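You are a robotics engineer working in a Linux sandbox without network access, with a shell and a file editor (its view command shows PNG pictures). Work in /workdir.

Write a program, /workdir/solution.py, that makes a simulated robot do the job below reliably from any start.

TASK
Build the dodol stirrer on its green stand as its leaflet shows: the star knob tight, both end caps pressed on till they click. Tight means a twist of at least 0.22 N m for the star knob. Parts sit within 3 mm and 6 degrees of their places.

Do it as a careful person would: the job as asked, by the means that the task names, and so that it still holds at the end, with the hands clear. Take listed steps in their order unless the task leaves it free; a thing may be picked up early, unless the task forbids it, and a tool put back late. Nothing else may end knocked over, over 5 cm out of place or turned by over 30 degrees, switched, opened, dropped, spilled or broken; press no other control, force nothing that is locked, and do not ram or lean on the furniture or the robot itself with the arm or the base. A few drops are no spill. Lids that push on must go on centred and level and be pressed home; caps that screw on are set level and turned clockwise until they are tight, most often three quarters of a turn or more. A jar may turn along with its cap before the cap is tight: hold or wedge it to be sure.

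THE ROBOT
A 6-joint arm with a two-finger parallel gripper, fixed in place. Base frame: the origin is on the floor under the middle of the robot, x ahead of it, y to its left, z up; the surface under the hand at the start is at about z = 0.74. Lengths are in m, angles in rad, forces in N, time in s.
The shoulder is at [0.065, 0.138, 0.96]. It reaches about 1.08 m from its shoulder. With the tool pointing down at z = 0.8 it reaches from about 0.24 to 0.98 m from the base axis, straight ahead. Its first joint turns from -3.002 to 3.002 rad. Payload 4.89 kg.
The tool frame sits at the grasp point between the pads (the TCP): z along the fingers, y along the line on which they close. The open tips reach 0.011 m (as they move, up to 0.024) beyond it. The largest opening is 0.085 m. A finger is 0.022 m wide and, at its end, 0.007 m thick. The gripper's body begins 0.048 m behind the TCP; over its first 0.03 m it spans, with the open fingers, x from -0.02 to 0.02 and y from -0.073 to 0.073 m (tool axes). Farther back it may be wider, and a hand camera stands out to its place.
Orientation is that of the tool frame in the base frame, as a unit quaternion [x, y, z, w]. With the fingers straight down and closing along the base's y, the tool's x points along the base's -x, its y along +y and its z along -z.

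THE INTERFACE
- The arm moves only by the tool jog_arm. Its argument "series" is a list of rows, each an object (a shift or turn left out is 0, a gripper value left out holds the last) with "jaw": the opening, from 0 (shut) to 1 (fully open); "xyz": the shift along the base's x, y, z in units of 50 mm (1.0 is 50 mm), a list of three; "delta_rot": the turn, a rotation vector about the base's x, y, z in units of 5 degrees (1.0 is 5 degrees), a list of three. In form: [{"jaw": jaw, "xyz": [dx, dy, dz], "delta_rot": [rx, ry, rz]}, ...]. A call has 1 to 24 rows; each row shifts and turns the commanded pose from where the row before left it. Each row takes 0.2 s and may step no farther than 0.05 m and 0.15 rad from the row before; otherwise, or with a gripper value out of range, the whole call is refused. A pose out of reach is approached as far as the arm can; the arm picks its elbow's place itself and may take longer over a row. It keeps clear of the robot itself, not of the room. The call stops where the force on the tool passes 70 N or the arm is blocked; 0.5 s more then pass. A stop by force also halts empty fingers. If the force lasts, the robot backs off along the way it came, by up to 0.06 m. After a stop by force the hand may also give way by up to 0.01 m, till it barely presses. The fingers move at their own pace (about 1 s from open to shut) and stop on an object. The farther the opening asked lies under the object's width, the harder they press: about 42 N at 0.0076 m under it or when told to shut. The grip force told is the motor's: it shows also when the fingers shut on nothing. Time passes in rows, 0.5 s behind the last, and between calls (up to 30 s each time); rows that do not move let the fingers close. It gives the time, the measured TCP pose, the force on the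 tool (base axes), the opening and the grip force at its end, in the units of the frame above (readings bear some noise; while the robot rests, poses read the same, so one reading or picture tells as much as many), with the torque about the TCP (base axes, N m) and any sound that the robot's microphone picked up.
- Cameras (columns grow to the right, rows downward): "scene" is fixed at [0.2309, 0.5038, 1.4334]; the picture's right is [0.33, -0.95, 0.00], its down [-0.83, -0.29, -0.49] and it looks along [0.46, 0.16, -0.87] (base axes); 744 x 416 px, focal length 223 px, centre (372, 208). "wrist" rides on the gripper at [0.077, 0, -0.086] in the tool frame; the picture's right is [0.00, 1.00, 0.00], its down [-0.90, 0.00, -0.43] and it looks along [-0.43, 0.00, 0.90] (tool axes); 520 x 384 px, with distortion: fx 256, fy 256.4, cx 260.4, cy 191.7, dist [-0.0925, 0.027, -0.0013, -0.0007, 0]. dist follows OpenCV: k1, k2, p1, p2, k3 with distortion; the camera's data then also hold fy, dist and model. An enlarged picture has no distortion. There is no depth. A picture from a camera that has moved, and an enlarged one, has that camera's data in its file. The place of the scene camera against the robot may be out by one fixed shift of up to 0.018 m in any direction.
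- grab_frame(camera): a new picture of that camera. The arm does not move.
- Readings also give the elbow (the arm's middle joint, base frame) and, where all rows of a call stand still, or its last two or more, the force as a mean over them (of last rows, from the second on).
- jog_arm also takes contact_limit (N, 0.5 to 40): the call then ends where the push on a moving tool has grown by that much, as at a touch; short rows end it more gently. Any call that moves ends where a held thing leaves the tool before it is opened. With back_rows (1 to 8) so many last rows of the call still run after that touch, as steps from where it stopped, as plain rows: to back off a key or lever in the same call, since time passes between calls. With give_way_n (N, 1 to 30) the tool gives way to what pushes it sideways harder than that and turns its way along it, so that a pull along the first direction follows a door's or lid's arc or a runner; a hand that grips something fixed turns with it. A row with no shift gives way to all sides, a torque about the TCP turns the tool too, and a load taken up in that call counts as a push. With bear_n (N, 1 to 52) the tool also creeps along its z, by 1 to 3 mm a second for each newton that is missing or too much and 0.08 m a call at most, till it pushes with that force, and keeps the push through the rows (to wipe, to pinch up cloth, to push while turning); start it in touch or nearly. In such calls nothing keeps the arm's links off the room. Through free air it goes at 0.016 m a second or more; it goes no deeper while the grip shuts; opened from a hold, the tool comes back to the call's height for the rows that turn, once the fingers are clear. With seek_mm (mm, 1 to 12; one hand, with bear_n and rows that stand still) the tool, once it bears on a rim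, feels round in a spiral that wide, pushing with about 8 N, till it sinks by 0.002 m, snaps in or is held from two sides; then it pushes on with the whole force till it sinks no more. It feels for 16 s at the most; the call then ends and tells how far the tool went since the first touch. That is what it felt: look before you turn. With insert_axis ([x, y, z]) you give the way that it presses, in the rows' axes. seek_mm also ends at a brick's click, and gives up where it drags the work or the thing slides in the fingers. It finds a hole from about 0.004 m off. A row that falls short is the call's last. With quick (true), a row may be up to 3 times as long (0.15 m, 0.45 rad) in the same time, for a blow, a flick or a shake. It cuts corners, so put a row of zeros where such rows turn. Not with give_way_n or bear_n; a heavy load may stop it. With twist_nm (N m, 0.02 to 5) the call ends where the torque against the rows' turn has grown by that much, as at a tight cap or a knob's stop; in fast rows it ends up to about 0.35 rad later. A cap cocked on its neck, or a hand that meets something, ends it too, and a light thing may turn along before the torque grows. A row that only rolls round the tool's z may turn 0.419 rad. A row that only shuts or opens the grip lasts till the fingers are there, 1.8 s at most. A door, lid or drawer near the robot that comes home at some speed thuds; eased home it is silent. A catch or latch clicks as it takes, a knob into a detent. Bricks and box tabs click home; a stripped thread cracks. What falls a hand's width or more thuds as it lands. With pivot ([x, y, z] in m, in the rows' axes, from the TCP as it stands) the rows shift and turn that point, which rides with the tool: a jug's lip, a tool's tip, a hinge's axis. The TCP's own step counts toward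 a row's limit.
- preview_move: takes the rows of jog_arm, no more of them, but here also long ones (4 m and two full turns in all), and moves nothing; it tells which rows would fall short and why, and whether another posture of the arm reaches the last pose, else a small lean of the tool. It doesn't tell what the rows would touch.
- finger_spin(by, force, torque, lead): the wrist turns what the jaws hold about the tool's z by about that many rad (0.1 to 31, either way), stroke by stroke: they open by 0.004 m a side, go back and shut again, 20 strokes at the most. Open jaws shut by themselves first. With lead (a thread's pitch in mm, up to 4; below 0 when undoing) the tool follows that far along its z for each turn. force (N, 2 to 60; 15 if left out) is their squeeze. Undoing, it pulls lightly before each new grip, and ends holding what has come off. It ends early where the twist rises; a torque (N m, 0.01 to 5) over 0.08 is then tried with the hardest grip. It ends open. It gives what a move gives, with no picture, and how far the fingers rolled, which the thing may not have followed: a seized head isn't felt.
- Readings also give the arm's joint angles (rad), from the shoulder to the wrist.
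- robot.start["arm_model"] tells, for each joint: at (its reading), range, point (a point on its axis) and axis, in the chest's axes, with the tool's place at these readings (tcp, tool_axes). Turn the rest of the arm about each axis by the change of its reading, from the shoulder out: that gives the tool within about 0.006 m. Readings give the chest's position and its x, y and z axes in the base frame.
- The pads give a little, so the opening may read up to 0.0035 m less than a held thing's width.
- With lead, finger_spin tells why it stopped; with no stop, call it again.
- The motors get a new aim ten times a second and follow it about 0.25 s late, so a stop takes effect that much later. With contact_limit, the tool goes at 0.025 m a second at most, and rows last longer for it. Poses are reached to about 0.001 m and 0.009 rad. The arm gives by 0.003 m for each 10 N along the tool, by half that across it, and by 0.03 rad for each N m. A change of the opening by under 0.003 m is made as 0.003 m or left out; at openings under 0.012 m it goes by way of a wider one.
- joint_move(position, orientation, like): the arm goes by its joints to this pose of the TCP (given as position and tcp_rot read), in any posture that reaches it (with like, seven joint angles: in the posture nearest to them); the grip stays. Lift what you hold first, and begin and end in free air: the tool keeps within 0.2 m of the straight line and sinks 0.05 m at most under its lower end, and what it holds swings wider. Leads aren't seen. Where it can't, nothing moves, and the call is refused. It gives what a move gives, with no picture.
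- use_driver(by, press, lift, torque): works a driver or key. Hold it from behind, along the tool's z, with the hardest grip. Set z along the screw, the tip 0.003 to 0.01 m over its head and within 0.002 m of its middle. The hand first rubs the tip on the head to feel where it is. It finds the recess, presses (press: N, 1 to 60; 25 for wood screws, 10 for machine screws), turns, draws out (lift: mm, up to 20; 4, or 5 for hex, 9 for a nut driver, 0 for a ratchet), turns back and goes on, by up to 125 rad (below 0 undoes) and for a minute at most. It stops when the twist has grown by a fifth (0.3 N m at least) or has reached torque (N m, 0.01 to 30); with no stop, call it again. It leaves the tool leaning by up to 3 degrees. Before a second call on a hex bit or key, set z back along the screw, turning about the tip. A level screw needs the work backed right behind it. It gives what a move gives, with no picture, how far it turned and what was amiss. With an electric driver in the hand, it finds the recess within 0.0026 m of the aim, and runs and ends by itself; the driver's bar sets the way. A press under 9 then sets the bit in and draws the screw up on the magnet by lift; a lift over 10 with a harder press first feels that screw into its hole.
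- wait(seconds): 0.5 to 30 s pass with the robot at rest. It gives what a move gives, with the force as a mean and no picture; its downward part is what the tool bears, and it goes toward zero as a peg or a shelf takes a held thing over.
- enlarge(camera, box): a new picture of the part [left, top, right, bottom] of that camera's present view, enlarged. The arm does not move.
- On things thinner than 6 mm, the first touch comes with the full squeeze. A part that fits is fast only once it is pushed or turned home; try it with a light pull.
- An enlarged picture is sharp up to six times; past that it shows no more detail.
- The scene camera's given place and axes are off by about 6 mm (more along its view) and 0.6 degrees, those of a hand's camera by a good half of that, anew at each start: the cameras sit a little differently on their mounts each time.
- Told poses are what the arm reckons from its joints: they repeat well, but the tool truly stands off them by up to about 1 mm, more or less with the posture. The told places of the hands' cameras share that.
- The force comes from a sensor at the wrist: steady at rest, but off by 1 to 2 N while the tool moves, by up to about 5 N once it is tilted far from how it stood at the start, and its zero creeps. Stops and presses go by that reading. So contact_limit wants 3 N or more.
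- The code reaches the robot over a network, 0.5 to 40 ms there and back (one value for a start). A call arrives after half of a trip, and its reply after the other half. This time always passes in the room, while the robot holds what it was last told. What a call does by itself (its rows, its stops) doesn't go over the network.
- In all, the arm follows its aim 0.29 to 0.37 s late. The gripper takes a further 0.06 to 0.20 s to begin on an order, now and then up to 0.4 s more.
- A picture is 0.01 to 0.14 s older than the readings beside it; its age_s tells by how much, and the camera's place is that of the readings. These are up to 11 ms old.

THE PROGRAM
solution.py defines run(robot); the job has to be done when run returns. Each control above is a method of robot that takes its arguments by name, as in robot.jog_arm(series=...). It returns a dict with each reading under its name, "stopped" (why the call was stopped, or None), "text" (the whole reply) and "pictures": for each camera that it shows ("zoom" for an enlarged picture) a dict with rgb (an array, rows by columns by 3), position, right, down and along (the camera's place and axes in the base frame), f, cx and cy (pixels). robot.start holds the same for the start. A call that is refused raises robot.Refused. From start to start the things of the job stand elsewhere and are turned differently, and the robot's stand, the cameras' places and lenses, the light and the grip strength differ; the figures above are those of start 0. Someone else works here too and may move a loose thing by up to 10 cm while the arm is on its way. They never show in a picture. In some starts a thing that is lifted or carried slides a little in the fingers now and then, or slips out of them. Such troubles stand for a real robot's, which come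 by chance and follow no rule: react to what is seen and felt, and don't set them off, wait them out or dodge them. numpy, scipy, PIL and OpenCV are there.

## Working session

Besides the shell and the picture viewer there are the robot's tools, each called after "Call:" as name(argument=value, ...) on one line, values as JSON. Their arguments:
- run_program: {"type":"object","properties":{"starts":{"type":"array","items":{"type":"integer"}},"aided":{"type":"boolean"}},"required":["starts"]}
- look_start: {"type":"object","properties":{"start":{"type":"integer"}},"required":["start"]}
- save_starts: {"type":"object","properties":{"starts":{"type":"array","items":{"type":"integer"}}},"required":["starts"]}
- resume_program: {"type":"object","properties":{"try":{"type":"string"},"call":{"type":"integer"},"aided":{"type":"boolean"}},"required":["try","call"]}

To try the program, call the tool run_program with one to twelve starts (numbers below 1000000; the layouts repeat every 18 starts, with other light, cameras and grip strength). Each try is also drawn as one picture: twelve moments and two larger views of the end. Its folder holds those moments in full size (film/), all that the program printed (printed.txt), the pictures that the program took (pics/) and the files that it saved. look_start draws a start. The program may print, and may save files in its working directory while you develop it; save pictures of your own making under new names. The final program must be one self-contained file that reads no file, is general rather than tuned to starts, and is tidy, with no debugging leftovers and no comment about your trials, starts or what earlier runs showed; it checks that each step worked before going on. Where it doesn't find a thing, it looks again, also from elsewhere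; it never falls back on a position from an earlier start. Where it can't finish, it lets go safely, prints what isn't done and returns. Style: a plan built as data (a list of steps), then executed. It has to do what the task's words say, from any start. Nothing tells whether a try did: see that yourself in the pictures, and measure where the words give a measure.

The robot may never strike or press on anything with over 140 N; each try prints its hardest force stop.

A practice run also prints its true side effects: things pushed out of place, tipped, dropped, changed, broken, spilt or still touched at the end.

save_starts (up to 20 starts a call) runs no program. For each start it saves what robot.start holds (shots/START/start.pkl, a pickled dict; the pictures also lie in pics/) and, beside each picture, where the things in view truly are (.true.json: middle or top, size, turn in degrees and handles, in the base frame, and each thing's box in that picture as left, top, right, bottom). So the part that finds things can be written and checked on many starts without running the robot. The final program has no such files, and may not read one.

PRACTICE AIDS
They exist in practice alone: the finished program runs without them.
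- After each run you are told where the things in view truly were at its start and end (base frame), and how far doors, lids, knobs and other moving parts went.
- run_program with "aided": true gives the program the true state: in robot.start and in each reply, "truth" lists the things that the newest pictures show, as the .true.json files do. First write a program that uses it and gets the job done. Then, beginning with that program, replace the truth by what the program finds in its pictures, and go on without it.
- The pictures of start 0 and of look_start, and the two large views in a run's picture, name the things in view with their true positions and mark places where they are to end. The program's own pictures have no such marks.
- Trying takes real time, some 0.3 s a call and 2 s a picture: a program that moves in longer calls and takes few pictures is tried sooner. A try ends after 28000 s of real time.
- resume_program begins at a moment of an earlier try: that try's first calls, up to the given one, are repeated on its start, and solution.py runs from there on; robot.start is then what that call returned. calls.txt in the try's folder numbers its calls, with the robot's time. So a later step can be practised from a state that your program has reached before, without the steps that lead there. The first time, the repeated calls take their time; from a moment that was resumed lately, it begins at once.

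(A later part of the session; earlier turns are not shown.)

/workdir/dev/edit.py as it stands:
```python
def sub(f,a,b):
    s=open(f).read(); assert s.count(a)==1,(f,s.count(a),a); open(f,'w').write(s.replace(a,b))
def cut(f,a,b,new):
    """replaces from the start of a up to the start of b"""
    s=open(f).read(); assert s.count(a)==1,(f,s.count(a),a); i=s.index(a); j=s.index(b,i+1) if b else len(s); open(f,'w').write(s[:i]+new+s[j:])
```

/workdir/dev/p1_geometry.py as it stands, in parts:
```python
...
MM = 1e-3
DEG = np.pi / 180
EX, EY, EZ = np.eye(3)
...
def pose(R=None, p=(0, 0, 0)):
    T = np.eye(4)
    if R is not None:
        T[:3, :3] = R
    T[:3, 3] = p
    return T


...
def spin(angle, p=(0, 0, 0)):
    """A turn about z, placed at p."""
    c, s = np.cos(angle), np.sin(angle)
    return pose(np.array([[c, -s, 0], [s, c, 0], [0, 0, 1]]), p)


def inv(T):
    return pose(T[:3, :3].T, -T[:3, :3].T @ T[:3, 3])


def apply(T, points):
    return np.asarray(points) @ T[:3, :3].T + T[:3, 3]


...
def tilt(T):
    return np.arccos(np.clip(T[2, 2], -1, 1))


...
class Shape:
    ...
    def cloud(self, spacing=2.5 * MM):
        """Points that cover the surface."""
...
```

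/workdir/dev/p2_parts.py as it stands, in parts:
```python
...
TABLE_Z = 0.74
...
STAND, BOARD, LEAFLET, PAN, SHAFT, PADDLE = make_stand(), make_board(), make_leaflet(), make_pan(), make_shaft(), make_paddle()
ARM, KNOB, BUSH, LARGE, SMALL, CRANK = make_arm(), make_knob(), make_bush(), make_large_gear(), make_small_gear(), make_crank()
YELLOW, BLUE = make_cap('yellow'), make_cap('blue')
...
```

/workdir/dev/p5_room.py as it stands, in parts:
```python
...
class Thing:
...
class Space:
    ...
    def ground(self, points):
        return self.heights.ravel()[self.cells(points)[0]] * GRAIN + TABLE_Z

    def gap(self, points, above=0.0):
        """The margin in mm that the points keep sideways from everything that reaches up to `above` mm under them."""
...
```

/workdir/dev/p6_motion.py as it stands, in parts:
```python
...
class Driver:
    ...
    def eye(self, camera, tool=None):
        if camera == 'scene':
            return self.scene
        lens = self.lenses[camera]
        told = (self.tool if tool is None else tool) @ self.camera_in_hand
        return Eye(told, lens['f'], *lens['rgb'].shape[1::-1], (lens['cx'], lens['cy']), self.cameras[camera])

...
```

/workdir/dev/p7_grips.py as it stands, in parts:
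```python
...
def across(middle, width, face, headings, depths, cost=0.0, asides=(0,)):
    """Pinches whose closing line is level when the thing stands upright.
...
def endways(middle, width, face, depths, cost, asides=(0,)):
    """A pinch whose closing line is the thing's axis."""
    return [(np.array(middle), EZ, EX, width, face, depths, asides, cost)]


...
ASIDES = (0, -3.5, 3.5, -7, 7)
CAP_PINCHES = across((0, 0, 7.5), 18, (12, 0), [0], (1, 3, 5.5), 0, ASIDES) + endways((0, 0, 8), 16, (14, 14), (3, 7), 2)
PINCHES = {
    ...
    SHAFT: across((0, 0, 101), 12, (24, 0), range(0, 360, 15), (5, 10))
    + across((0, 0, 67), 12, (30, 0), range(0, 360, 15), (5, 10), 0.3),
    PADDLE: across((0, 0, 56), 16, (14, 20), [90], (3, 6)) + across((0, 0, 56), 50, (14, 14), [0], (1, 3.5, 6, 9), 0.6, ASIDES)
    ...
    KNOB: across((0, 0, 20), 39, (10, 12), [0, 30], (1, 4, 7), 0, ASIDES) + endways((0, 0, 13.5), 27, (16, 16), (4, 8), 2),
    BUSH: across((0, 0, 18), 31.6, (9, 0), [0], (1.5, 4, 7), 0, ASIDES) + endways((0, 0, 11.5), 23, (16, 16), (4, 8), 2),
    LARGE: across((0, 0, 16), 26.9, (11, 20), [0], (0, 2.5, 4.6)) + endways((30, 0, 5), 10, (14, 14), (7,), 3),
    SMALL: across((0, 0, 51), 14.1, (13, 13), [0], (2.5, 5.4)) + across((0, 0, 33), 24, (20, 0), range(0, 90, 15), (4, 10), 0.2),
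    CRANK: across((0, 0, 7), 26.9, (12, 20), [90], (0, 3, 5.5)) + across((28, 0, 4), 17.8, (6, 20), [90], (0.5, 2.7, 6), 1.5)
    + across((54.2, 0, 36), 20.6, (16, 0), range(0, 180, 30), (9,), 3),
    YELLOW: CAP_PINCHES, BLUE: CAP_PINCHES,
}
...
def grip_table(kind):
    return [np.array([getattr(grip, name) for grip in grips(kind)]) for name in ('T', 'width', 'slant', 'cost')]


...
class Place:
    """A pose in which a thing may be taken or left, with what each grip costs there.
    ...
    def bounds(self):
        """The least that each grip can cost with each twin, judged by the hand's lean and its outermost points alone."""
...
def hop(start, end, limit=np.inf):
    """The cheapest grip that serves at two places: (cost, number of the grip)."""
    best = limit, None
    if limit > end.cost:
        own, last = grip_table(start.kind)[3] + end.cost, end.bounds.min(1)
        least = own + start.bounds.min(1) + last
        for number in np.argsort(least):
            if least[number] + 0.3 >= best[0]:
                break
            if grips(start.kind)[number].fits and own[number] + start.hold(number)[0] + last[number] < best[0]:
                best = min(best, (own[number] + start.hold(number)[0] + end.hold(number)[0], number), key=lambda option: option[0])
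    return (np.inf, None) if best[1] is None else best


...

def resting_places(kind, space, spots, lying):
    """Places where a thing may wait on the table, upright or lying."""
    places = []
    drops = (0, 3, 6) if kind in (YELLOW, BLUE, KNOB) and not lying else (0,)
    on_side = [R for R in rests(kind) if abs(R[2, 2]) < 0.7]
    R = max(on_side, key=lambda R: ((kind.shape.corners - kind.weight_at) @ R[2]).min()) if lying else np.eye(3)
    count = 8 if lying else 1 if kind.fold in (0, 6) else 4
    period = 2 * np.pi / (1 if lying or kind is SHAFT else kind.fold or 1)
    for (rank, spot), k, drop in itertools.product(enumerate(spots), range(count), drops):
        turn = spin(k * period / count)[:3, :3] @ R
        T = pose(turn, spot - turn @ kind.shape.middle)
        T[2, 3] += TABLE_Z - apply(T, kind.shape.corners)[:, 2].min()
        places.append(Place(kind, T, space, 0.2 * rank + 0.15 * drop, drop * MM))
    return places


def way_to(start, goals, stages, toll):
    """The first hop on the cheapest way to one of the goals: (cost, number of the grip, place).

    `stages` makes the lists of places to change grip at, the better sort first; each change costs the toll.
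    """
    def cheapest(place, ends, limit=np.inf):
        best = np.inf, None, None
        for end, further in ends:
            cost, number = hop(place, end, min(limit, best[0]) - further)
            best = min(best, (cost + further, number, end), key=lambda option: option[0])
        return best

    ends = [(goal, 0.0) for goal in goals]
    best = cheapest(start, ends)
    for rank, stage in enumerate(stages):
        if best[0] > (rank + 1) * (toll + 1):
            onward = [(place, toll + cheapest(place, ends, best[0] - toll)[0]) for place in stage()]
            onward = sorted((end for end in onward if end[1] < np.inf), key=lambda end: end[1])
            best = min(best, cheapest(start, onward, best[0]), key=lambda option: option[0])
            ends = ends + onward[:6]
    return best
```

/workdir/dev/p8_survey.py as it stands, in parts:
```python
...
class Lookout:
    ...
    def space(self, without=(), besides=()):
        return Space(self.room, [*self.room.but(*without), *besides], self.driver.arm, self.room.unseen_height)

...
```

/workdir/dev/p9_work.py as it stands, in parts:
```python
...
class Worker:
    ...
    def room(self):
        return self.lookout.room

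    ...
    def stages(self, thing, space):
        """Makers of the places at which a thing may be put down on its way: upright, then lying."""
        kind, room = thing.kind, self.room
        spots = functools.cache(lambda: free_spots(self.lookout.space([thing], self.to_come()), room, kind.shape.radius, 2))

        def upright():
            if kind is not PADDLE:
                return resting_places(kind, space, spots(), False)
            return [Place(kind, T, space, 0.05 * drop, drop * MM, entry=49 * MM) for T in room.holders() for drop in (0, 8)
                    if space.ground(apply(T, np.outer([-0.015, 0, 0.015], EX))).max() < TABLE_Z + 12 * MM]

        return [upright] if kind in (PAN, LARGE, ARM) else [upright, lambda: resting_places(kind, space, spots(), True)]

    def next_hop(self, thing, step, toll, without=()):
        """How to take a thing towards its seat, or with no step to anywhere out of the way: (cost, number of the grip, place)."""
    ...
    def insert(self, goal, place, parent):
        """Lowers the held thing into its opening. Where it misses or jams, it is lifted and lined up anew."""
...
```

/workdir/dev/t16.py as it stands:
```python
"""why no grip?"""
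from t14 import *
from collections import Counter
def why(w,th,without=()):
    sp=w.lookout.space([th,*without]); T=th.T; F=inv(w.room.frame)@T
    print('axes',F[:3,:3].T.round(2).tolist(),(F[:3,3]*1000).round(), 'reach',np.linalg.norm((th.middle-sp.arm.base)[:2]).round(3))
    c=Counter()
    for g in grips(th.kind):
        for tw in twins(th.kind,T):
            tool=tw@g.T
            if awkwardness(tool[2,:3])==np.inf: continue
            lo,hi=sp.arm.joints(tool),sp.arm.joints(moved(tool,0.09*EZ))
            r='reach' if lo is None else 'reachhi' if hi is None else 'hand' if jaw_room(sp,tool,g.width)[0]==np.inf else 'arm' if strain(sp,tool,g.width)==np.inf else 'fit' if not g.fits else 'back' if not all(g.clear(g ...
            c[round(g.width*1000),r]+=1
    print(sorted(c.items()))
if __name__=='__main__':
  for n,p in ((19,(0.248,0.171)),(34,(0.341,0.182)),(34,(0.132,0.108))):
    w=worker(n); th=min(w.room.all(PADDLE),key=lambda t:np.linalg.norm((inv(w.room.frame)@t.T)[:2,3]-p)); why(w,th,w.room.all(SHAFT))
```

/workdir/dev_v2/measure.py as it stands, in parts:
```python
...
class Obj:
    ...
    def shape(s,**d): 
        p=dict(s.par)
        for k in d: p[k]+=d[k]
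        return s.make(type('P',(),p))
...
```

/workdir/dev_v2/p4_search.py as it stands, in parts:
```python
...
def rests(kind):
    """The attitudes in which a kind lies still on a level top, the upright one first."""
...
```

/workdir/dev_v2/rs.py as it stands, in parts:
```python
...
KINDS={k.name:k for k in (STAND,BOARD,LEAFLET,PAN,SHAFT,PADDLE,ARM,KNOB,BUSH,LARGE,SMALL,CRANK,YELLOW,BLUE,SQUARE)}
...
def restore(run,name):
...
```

```bash
cd /workdir/dev; cp -r /workdir/dev /workdir/dev_v3 2>/dev/null; cat > e30.py <<'E'
from edit import *
# --- resting places in every steady attitude
cut('p7_grips.py','def resting_places(','def way_to(','''def steadiness(kind, R):
    """How far a kind that rests in an attitude may be tipped before it falls over."""
    points = (kind.shape.corners - kind.weight_at) @ R.T
    feet = points[points[:, 2] < points[:, 2].min() + 0.3 * MM, :2]
    return np.arctan2(-ConvexHull(feet, qhull_options='QJ').equations[:, 2].max(), -points[:, 2].min())


def lying_attitudes(kind, now):
    """The ways in which a kind may be laid down, the more upright first: the steady ones and the one nearest to a pose."""
    likeness_to_now = lambda R: max(twin[2, :3] @ R[2] for twin in (now @ spin(2 * np.pi * k / (kind.fold or 24)) for k in range(kind.fold or 24)))
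    nearest = max(rests(kind), key=likeness_to_now)
    return [R for R in rests(kind)[1:] if R is nearest or steadiness(kind, R) > 4.5 * DEG and R[2, 2] > -0.7]


def resting_places(kind, space, spots, R):
    """Places where a thing may wait on the table in an attitude."""
    places, lying = [], R[2, 2] < 0.99
    drops = (0,) if kind not in (YELLOW, BLUE, KNOB, BUSH) else (0, 3) if lying else (0, 3, 6)
    count = 8 if lying else 1 if kind.fold in (0, 6) else 4
    period = 2 * np.pi / (1 if lying or kind is SHAFT else kind.fold or 1)
    for (rank, spot), k, drop in itertools.product(enumerate(spots), range(count), drops):
        turn = spin(k * period / count)[:3, :3] @ R
        T = pose(turn, spot - turn @ kind.shape.middle)
        T[2, 3] += TABLE_Z - apply(T, kind.shape.corners)[:, 2].min()
        places.append(Place(kind, T, space, 0.2 * rank + (0.6 if lying else 0.15) * drop, drop * MM))
    return places


''')
sub('p7_grips.py',"CAP_PINCHES = across((0, 0, 7.5), 18, (12, 0), [0], (1, 3, 5.5), 0, ASIDES)","CAP_PINCHES = across((0, 0, 7.5), 18, (12, 0), [0], (-0.3, 1, 3, 5.5), 0, ASIDES)")
sub('p7_grips.py',"BUSH: across((0, 0, 18), 31.6, (9, 0), [0], (1.5, 4, 7), 0, ASIDES) + endways((0, 0, 11.5), 23, (16, 16), (4, 8), 2),",
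"BUSH: across((0, 0, 18), 31.6, (9, 0), [0], (1.5, 4, 7), 0, ASIDES) + across((0, 0, 6.5), 21, (10, 0), [0], (0, 2, 4), 1, ASIDES)\n    + endways((0, 0, 11.5), 23, (16, 16), (4, 8), 2),")
sub('p9_work.py','''        """Makers of the places at which a thing may be put down on its way: upright, then lying."""''','''        """Makers of the places at which a thing may be put down on its way: upright, then lying in one way after another."""''')
sub('p9_work.py',"return resting_places(kind, space, spots(), False)","return resting_places(kind, space, spots(), np.eye(3))")
sub('p9_work.py',"        return [upright] if kind in (PAN, LARGE, ARM) else [upright, lambda: resting_places(kind, space, spots(), True)]",
"        return [upright] + [lambda R=R: resting_places(kind, space, spots(), R) for R in lying_attitudes(kind, thing.T)]")
E
python e30.py; cat > t22.py <<'E'
"""planner coverage for dropped parts: every rest, some places"""
from rs import *
import sys
rng=np.random.default_rng(int(sys.argv[1]))
base=restore('013_start35','end')
def setup(kind):
    w=restore('013_start35','end')
    k=[i for i,s in enumerate(w.plan) if s.kind is kind][-1]
    for s in w.plan[k:]:
        if s.thing in w.room.things: w.room.things.remove(s.thing)
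        s.thing=None
    return w,w.plan[k]
for name in sys.argv[2:] or [k.name for k in (SHAFT,PADDLE,ARM,KNOB,BUSH,LARGE,SMALL,CRANK,YELLOW)]:
  kind=KINDS[name]
  for R in rests(kind):
    if steadiness(kind,R)<2.5*DEG: continue
    res=[]; t0=time.time()
    for trial in range(3):
        w,step=setup(kind); sp=w.lookout.space()
        while True:
            p=apply(w.room.frame,(rng.uniform(-0.2,0.5),rng.uniform(-0.3,0.2),0)); turn=spin(rng.uniform(0,7))[:3,:3]@R
            T=pose(turn,p-turn@kind.shape.middle); pts=apply(T,kind.shape.cloud()); g=sp.ground(pts)
            if np.ptp(g)<1e-4 and g[0]<TABLE_Z+0.0105: break
        T[2,3]+=g[0]-apply(T,kind.shape.corners)[:,2].min(); th=Thing(kind,T); w.room.things.append(th); path='(%d,%d)'%tuple((inv(w.room.frame)@T)[:2,3]*1000)
        for hops in range(5):
            c,n,pl=w.next_hop(th,step,2+2*hops)
            if n is None: path+=' FAIL'; break
            if pl.step: path+=' goal'; break
            path+=' %.0f:t%.0f'%(c,tilt(pl.T)/DEG); th.T=pl.T
        res.append(path)
    print(name,'t%.0f'%(tilt(pose(R))/DEG),' | '.join(res),'%.0fs'%((time.time()-t0)/3),flush=True)
E
(timeout 560 python t22.py 1 "paddle shaft" paddle "gear arm" "large gear" > /tmp/a.txt 2>&1 &) ; timeout 560 python t22.py 1 "star knob" "brass bush" "small gear" crank "yellow end cap"; cat /tmp/a.txt
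```

```text
star knob t0 (379,-95) goal | (-180,76) 3:t0 goal | (117,-232) goal 0s
star knob t61 (-49,-177) 4:t0 goal | (2,-211) goal | (160,-253) 3:t0 goal 0s
star knob t90 (332,14) 4:t0 goal | (-162,-44) 4:t61 goal | (-162,32) 6:t61 goal 1s
star knob t180 (156,-44) 8:t90 5:t0 goal | (-66,-259) 8:t61 goal | (402,138) 8:t61 goal 1s
brass bush t0 (-8,-296) goal | (474,-224) goal | (426,-88) goal 0s
brass bush t65 (-172,34) 4:t0 goal | (388,-276) goal | (-204,-163) goal 0s
brass bush t90 (-126,5) 8:t65 goal | (310,15) 7:t65 goal | (409,27) 4:t0 goal 1s
brass bush t180 (497,-178) 9:t65 goal | (-148,-171) 9:t65 goal | (288,-235) 9:t65 goal 2s
small gear t0 (-123,-198) goal | (331,-1) goal | (282,-49) goal 0s
small gear t102 (158,-170) goal | (352,-12) 5:t0 goal | (404,-263) goal 1s
small gear t104 (402,-80) 5:t0 goal | (312,-52) goal | (408,-278) 7:t102 goal 1s
small gear t104 (517,-190) goal | (-137,-196) 7:t102 goal | (318,-51) 7:t102 goal 1s
small gear t180 (-176,-206) FAIL | (199,-220) FAIL | (302,-161) FAIL 3s
crank t0 (-154,-234) goal | (-120,-145) goal | (-22,-243) goal 0s
crank t89 (43,-312) FAIL | (385,-151) FAIL | (353,-293) FAIL 1s
crank t89 (427,-122) FAIL | (-171,-300) FAIL | (358,-284) FAIL 1s
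crank t89 (-160,-82) 6:t0 goal | (-138,-292) 6:t0 goal | (43,-250) 6:t0 goal 0s
crank t90 (-162,-242) goal | (10,-151) goal | (345,-233) goal 0s
crank t151 (-77,-208) 11:t89 8:t0 goal | (415,-264) 7:t90 goal | (109,-206) 7:t90 goal 1s
yellow end cap t0 (461,106) goal | (229,-174) goal | (491,-97) goal 1s
yellow end cap t90 (363,-72) 6:t90 goal | (258,-155) goal | (-41,-142) 9:t90 goal 2s
yellow end cap t180 (80,-124) 9:t90 goal | (-135,-195) 9:t90 goal | (308,134) 11:t90 goal 3s
paddle shaft t0 (379,-95) goal | (117,-232) goal | (-6,-219) goal 0s
paddle shaft t34 (137,-275) goal | (-212,-28) goal | (-31,-281) goal 0s
paddle shaft t52 (-65,-300) goal | (-159,-15) 5:t52 goal | (368,-324) goal 0s
paddle shaft t114 (-136,-197) FAIL | (364,67) FAIL | (-172,-108) FAIL 2s
paddle shaft t127 (-168,-234) FAIL | (308,51) FAIL | (240,-9) FAIL 2s
paddle t84 (173,-189) 5:t0 goal | (368,-29) 6:t0 goal | (419,-112) 5:t0 goal 1s
paddle t85 (303,-53) goal | (402,-284) 5:t85 goal | (-110,-220) 5:t85 goal 1s
paddle t180 (402,66) 14:t84 7:t0 goal | (341,-35) 12:t84 7:t0 goal | (-176,-206) 12:t84 7:t0 goal 2s
gear arm t0 (-125,-279) goal | (-73,-227) goal | (53,-367) goal 0s
gear arm t90 (-164,-356) goal | (-206,-28) 10:t0 goal | (-68,-305) goal 0s
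gear arm t90 (53,-179) 7:t0 goal | (-229,-332) 7:t0 goal | (31,-300) 7:t0 goal 0s
gear arm t104 (400,-86) 10:t90 goal | (-266,-197) 10:t90 goal | (-100,-187) 10:t90 goal 1s
gear arm t104 (444,45) 12:t90 9:t0 goal | (-247,-153) 12:t90 9:t0 goal | (-98,-223) 12:t90 9:t0 goal 1s
gear arm t137 (337,-32) FAIL | (579,-253) FAIL | (-53,-178) FAIL 1s
gear arm t147 (-113,-241) FAIL | (152,-275) FAIL | (406,-156) FAIL 1s
large gear t0 (-34,-282) goal | (43,-258) goal | (102,-298) goal 0s
large gear t90 (122,-147) FAIL | (52,-233) FAIL | (66,-180) FAIL 0s
large gear t90 (-40,-154) FAIL | (52,-144) FAIL | (105,-150) FAIL 0s
large gear t90 (94,-155) FAIL | (504,184) FAIL | (-164,-279) FAIL 0s
large gear t90 (-146,-241) 9:t90 goal | (359,-122) goal | (-111,-76) goal 0s
large gear t90 (292,126) 10:t90 goal | (374,-170) goal | (-201,-129) 9:t90 goal 0s
large gear t90 (362,-113) 9:t90 goal | (350,-246) goal | (279,-277) goal 0s
large gear t90 (159,-269) 9:t90 goal | (-187,-73) goal | (-174,-243) 9:t90 goal 0s
large gear t180 (-196,-44) FAIL | (330,52) FAIL | (-176,-209) FAIL 0s
```

```bash
cd /workdir/dev; cat > e31.py <<'E'
from edit import *
sub('p7_grips.py',"""    + across((0, 0, 67), 12, (30, 0), range(0, 360, 15), (5, 10), 0.3),""","""    + across((0, 0, 67), 12, (30, 0), range(0, 360, 15), (5, 10), 0.3) + across((0, 0, 106), 12, (18, 0), range(0, 360, 15), (4,), 1),""")
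sub('p7_grips.py',"""range(0, 90, 15), (4, 10), 0.2),""","""range(0, 90, 15), (4, 10), 0.2)
    + across((0, 0, 5.7), 41, (8, 4), [0, 30, 60], (4,), 3),""")
sub('p7_grips.py',"""range(0, 180, 30), (9,), 3),
    YELLOW""","""range(0, 180, 30), (0.5, 4, 9), 3),
    YELLOW""")
E
python e31.py; (timeout 560 python t22.py 2 "paddle shaft" > /tmp/a.txt 2>&1 &) ; timeout 560 python t22.py 2 "small gear" crank; sleep 10; cat /tmp/a.txt
```

```text
small gear t0 (-135,0) goal | (-68,-272) goal | (260,-18) goal 0s
small gear t102 (52,-187) goal | (306,-227) goal | (367,30) 6:t102 goal 1s
small gear t104 (397,-73) 6:t0 goal | (-110,-301) goal | (327,-69) goal 1s
small gear t104 (-103,-224) 7:t102 goal | (-105,-313) goal | (302,-29) 7:t102 goal 1s
small gear t180 (282,-22) 10:t102 goal | (-191,-151) 10:t102 goal | (379,-244) 10:t102 goal 1s
crank t0 (-140,-99) goal | (172,-321) goal | (489,-290) goal 0s
crank t89 (-131,-138) goal | (348,-6) goal | (442,-278) 14:t89 goal 1s
crank t89 (204,-183) 15:t89 goal | (-56,-136) goal | (-115,-78) 13:t89 goal 1s
crank t89 (81,-132) 6:t0 goal | (259,-72) 8:t0 goal | (-86,-274) 6:t0 goal 0s
crank t90 (497,-292) goal | (341,-292) goal | (336,16) goal 0s
crank t151 (497,215) FAIL | (-51,-235) 13:t89 8:t0 goal | (41,-223) 7:t90 goal 2s
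paddle shaft t0 (-68,-272) goal | (74,-206) goal | (380,-50) goal 0s
paddle shaft t34 (-131,-321) goal | (354,-59) goal | (-107,-239) goal 0s
paddle shaft t52 (-131,-346) goal | (268,-5) goal | (-172,-205) goal 0s
paddle shaft t114 (118,-343) 5:t0 goal | (449,-332) FAIL | (-100,-118) 6:t0 goal 2s
paddle shaft t127 (403,25) FAIL | (468,-220) FAIL | (-34,-225) FAIL 5s
```

```bash
cd /workdir/dev; cat > t23.py <<'E'
from rs import *
from t16 import why
import sys
rng=np.random.default_rng(int(sys.argv[1])); kind=KINDS[sys.argv[2]]; R=min(rests(kind),key=lambda R:abs(tilt(pose(R))/DEG-float(sys.argv[3])))
def setup(kind):
    w=restore('013_start35','end')
    k=[i for i,s in enumerate(w.plan) if s.kind is kind][-1]
    for s in w.plan[k:]:
        if s.thing in w.room.things: w.room.things.remove(s.thing)
        s.thing=None
    return w,w.plan[k]
for trial in range(int(sys.argv[4])):
        w,step=setup(kind); sp=w.lookout.space()
        while True:
            p=apply(w.room.frame,(rng.uniform(0.1,0.5),rng.uniform(-0.3,0.25),0)); turn=spin(rng.uniform(0,7))[:3,:3]@R
            T=pose(turn,p-turn@kind.shape.middle); pts=apply(T,kind.shape.cloud()); g=sp.ground(pts)
            if np.ptp(g)<0.0085 and g.max()<TABLE_Z+0.0105 and sp.gap(pts+EZ)>0: break
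        T[2,3]+=g.max()-apply(T,kind.shape.corners)[:,2].min(); th=Thing(kind,T); w.room.things.append(th); path='(%d,%d)'%tuple((inv(w.room.frame)@T)[:2,3]*1000)
        for hops in range(5):
            c,n,pl=w.next_hop(th,step,2+2*hops)
            if n is None: path+=' FAIL'; why(w,th); break
            if pl.step: path+=' goal'; break
            path+=' %.0f:t%.0f'%(c,tilt(pl.T)/DEG); th.T=pl.T
        print(path,flush=True)
E
python - <<'E'
import sys; sys.path.insert(0,'/workdir/dev')
from edit import *
import os; os.chdir('/workdir/dev')
sub('p7_grips.py','''        own, last = grip_table(start.kind)[3] + end.cost, end.bounds.min(1)''','''        own, last = grip_table(start.kind)[3] * (2 if end.step else 1) + end.cost, end.bounds.min(1)''')
sub('p7_grips.py','''    """The cheapest grip that serves at two places: (cost, number of the grip)."""''','''    """The cheapest grip that serves at two places: (cost, number of the grip). A poor grip counts double for fitting."""''')
E
(timeout 500 python t23.py 1 "paddle shaft" 52 14 > /tmp/a.txt 2>&1 &);  timeout 500 python t23.py 1 "paddle shaft" 114 14; cat /tmp/a.txt
```

```text
axes [[-0.74, 0.5, -0.46], [-0.08, 0.61, 0.79], [0.67, 0.62, -0.41]] [256. 177.  70.] reach 1.019
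[((12, 'arm'), 104), ((12, 'fit'), 204), ((12, 'hand'), 182), ((12, 'reach'), 1994), ((12, 'reachhi'), 16)]
(255,177) FAIL
(539,-156) 6:t0 goal
(491,-46) 6:t0 goal
(337,-262) 6:t0 goal
(546,123) 6:t0 goal
(146,-227) 9:t114 8:t0 goal
(344,-181) 9:t114 8:t0 goal
(284,-115) 6:t0 goal
(374,-141) 6:t0 goal
(120,-219) 6:t0 goal
axes [[0.12, -0.88, -0.46], [-0.4, -0.46, 0.79], [-0.91, 0.09, -0.41]] [511. 176.  70.] reach 1.006
[((12, 'arm'), 106), ((12, 'back'), 76), ((12, 'fit'), 144), ((12, 'hand'), 58), ((12, 'reach'), 2104), ((12, 'reachhi'), 12)]
(510,175) FAIL
(238,-236) 9:t114 8:t0 goal
axes [[-0.83, -0.32, -0.46], [-0.55, 0.28, 0.79], [-0.13, 0.9, -0.41]] [397.  94.  70.] reach 0.971
[((12, 'arm'), 262), ((12, 'fit'), 524), ((12, 'hand'), 154), ((12, 'reach'), 1540), ((12, 'reachhi'), 20)]
(397,93) FAIL
(552,-218) 6:t0 goal
(359,205) 6:t0 goal
(474,-71) goal
(383,-42) goal
(284,-168) goal
(141,-197) goal
(439,133) 5:t0 goal
(250,-252) goal
(249,-231) goal
(329,-213) goal
(392,-247) goal
(174,-312) goal
(420,234) goal
(152,-300) goal
(433,194) goal
```

```bash
cd /workdir/dev; python - <<'E'
from edit import *
sub('p7_grips.py',""" + across((0, 0, 106), 12, (18, 0), range(0, 360, 15), (4,), 1),""",""" + across((0, 0, 106), 12, (18, 0), range(0, 360, 15), (4,), 1)
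    + across((0, 0, 16), 22, (26, 0), range(0, 360, 15), (7,), 2),""")
E
(timeout 500 python t23.py 3 "paddle shaft" 127 6 > /tmp/a.txt 2>&1 &);  timeout 500 python t23.py 1 "paddle shaft" 114 14; cat /tmp/a.txt
```

```text
(255,177) 11:t114 8:t0 goal
(539,-156) 6:t0 goal
(491,-46) 6:t0 goal
(337,-262) 6:t0 goal
(546,123) 6:t0 goal
(146,-227) 9:t114 8:t0 goal
(344,-181) 9:t114 8:t0 goal
(284,-115) 6:t0 goal
(374,-141) 6:t0 goal
(120,-219) 6:t0 goal
(510,175) 12:t114 8:t0 goal
(238,-236) 9:t114 8:t0 goal
(397,93) 11:t114 8:t0 goal
(552,-218) 6:t0 goal
(157,-116) 11:t114 8:t0 goal
(341,-305) 11:t114 8:t0 goal
(336,-175) 11:t114 8:t0 goal
(540,-138) 12:t114 8:t0 goal
(362,-83) 11:t114 8:t0 goal
(452,-181) 12:t114 8:t0 goal
```

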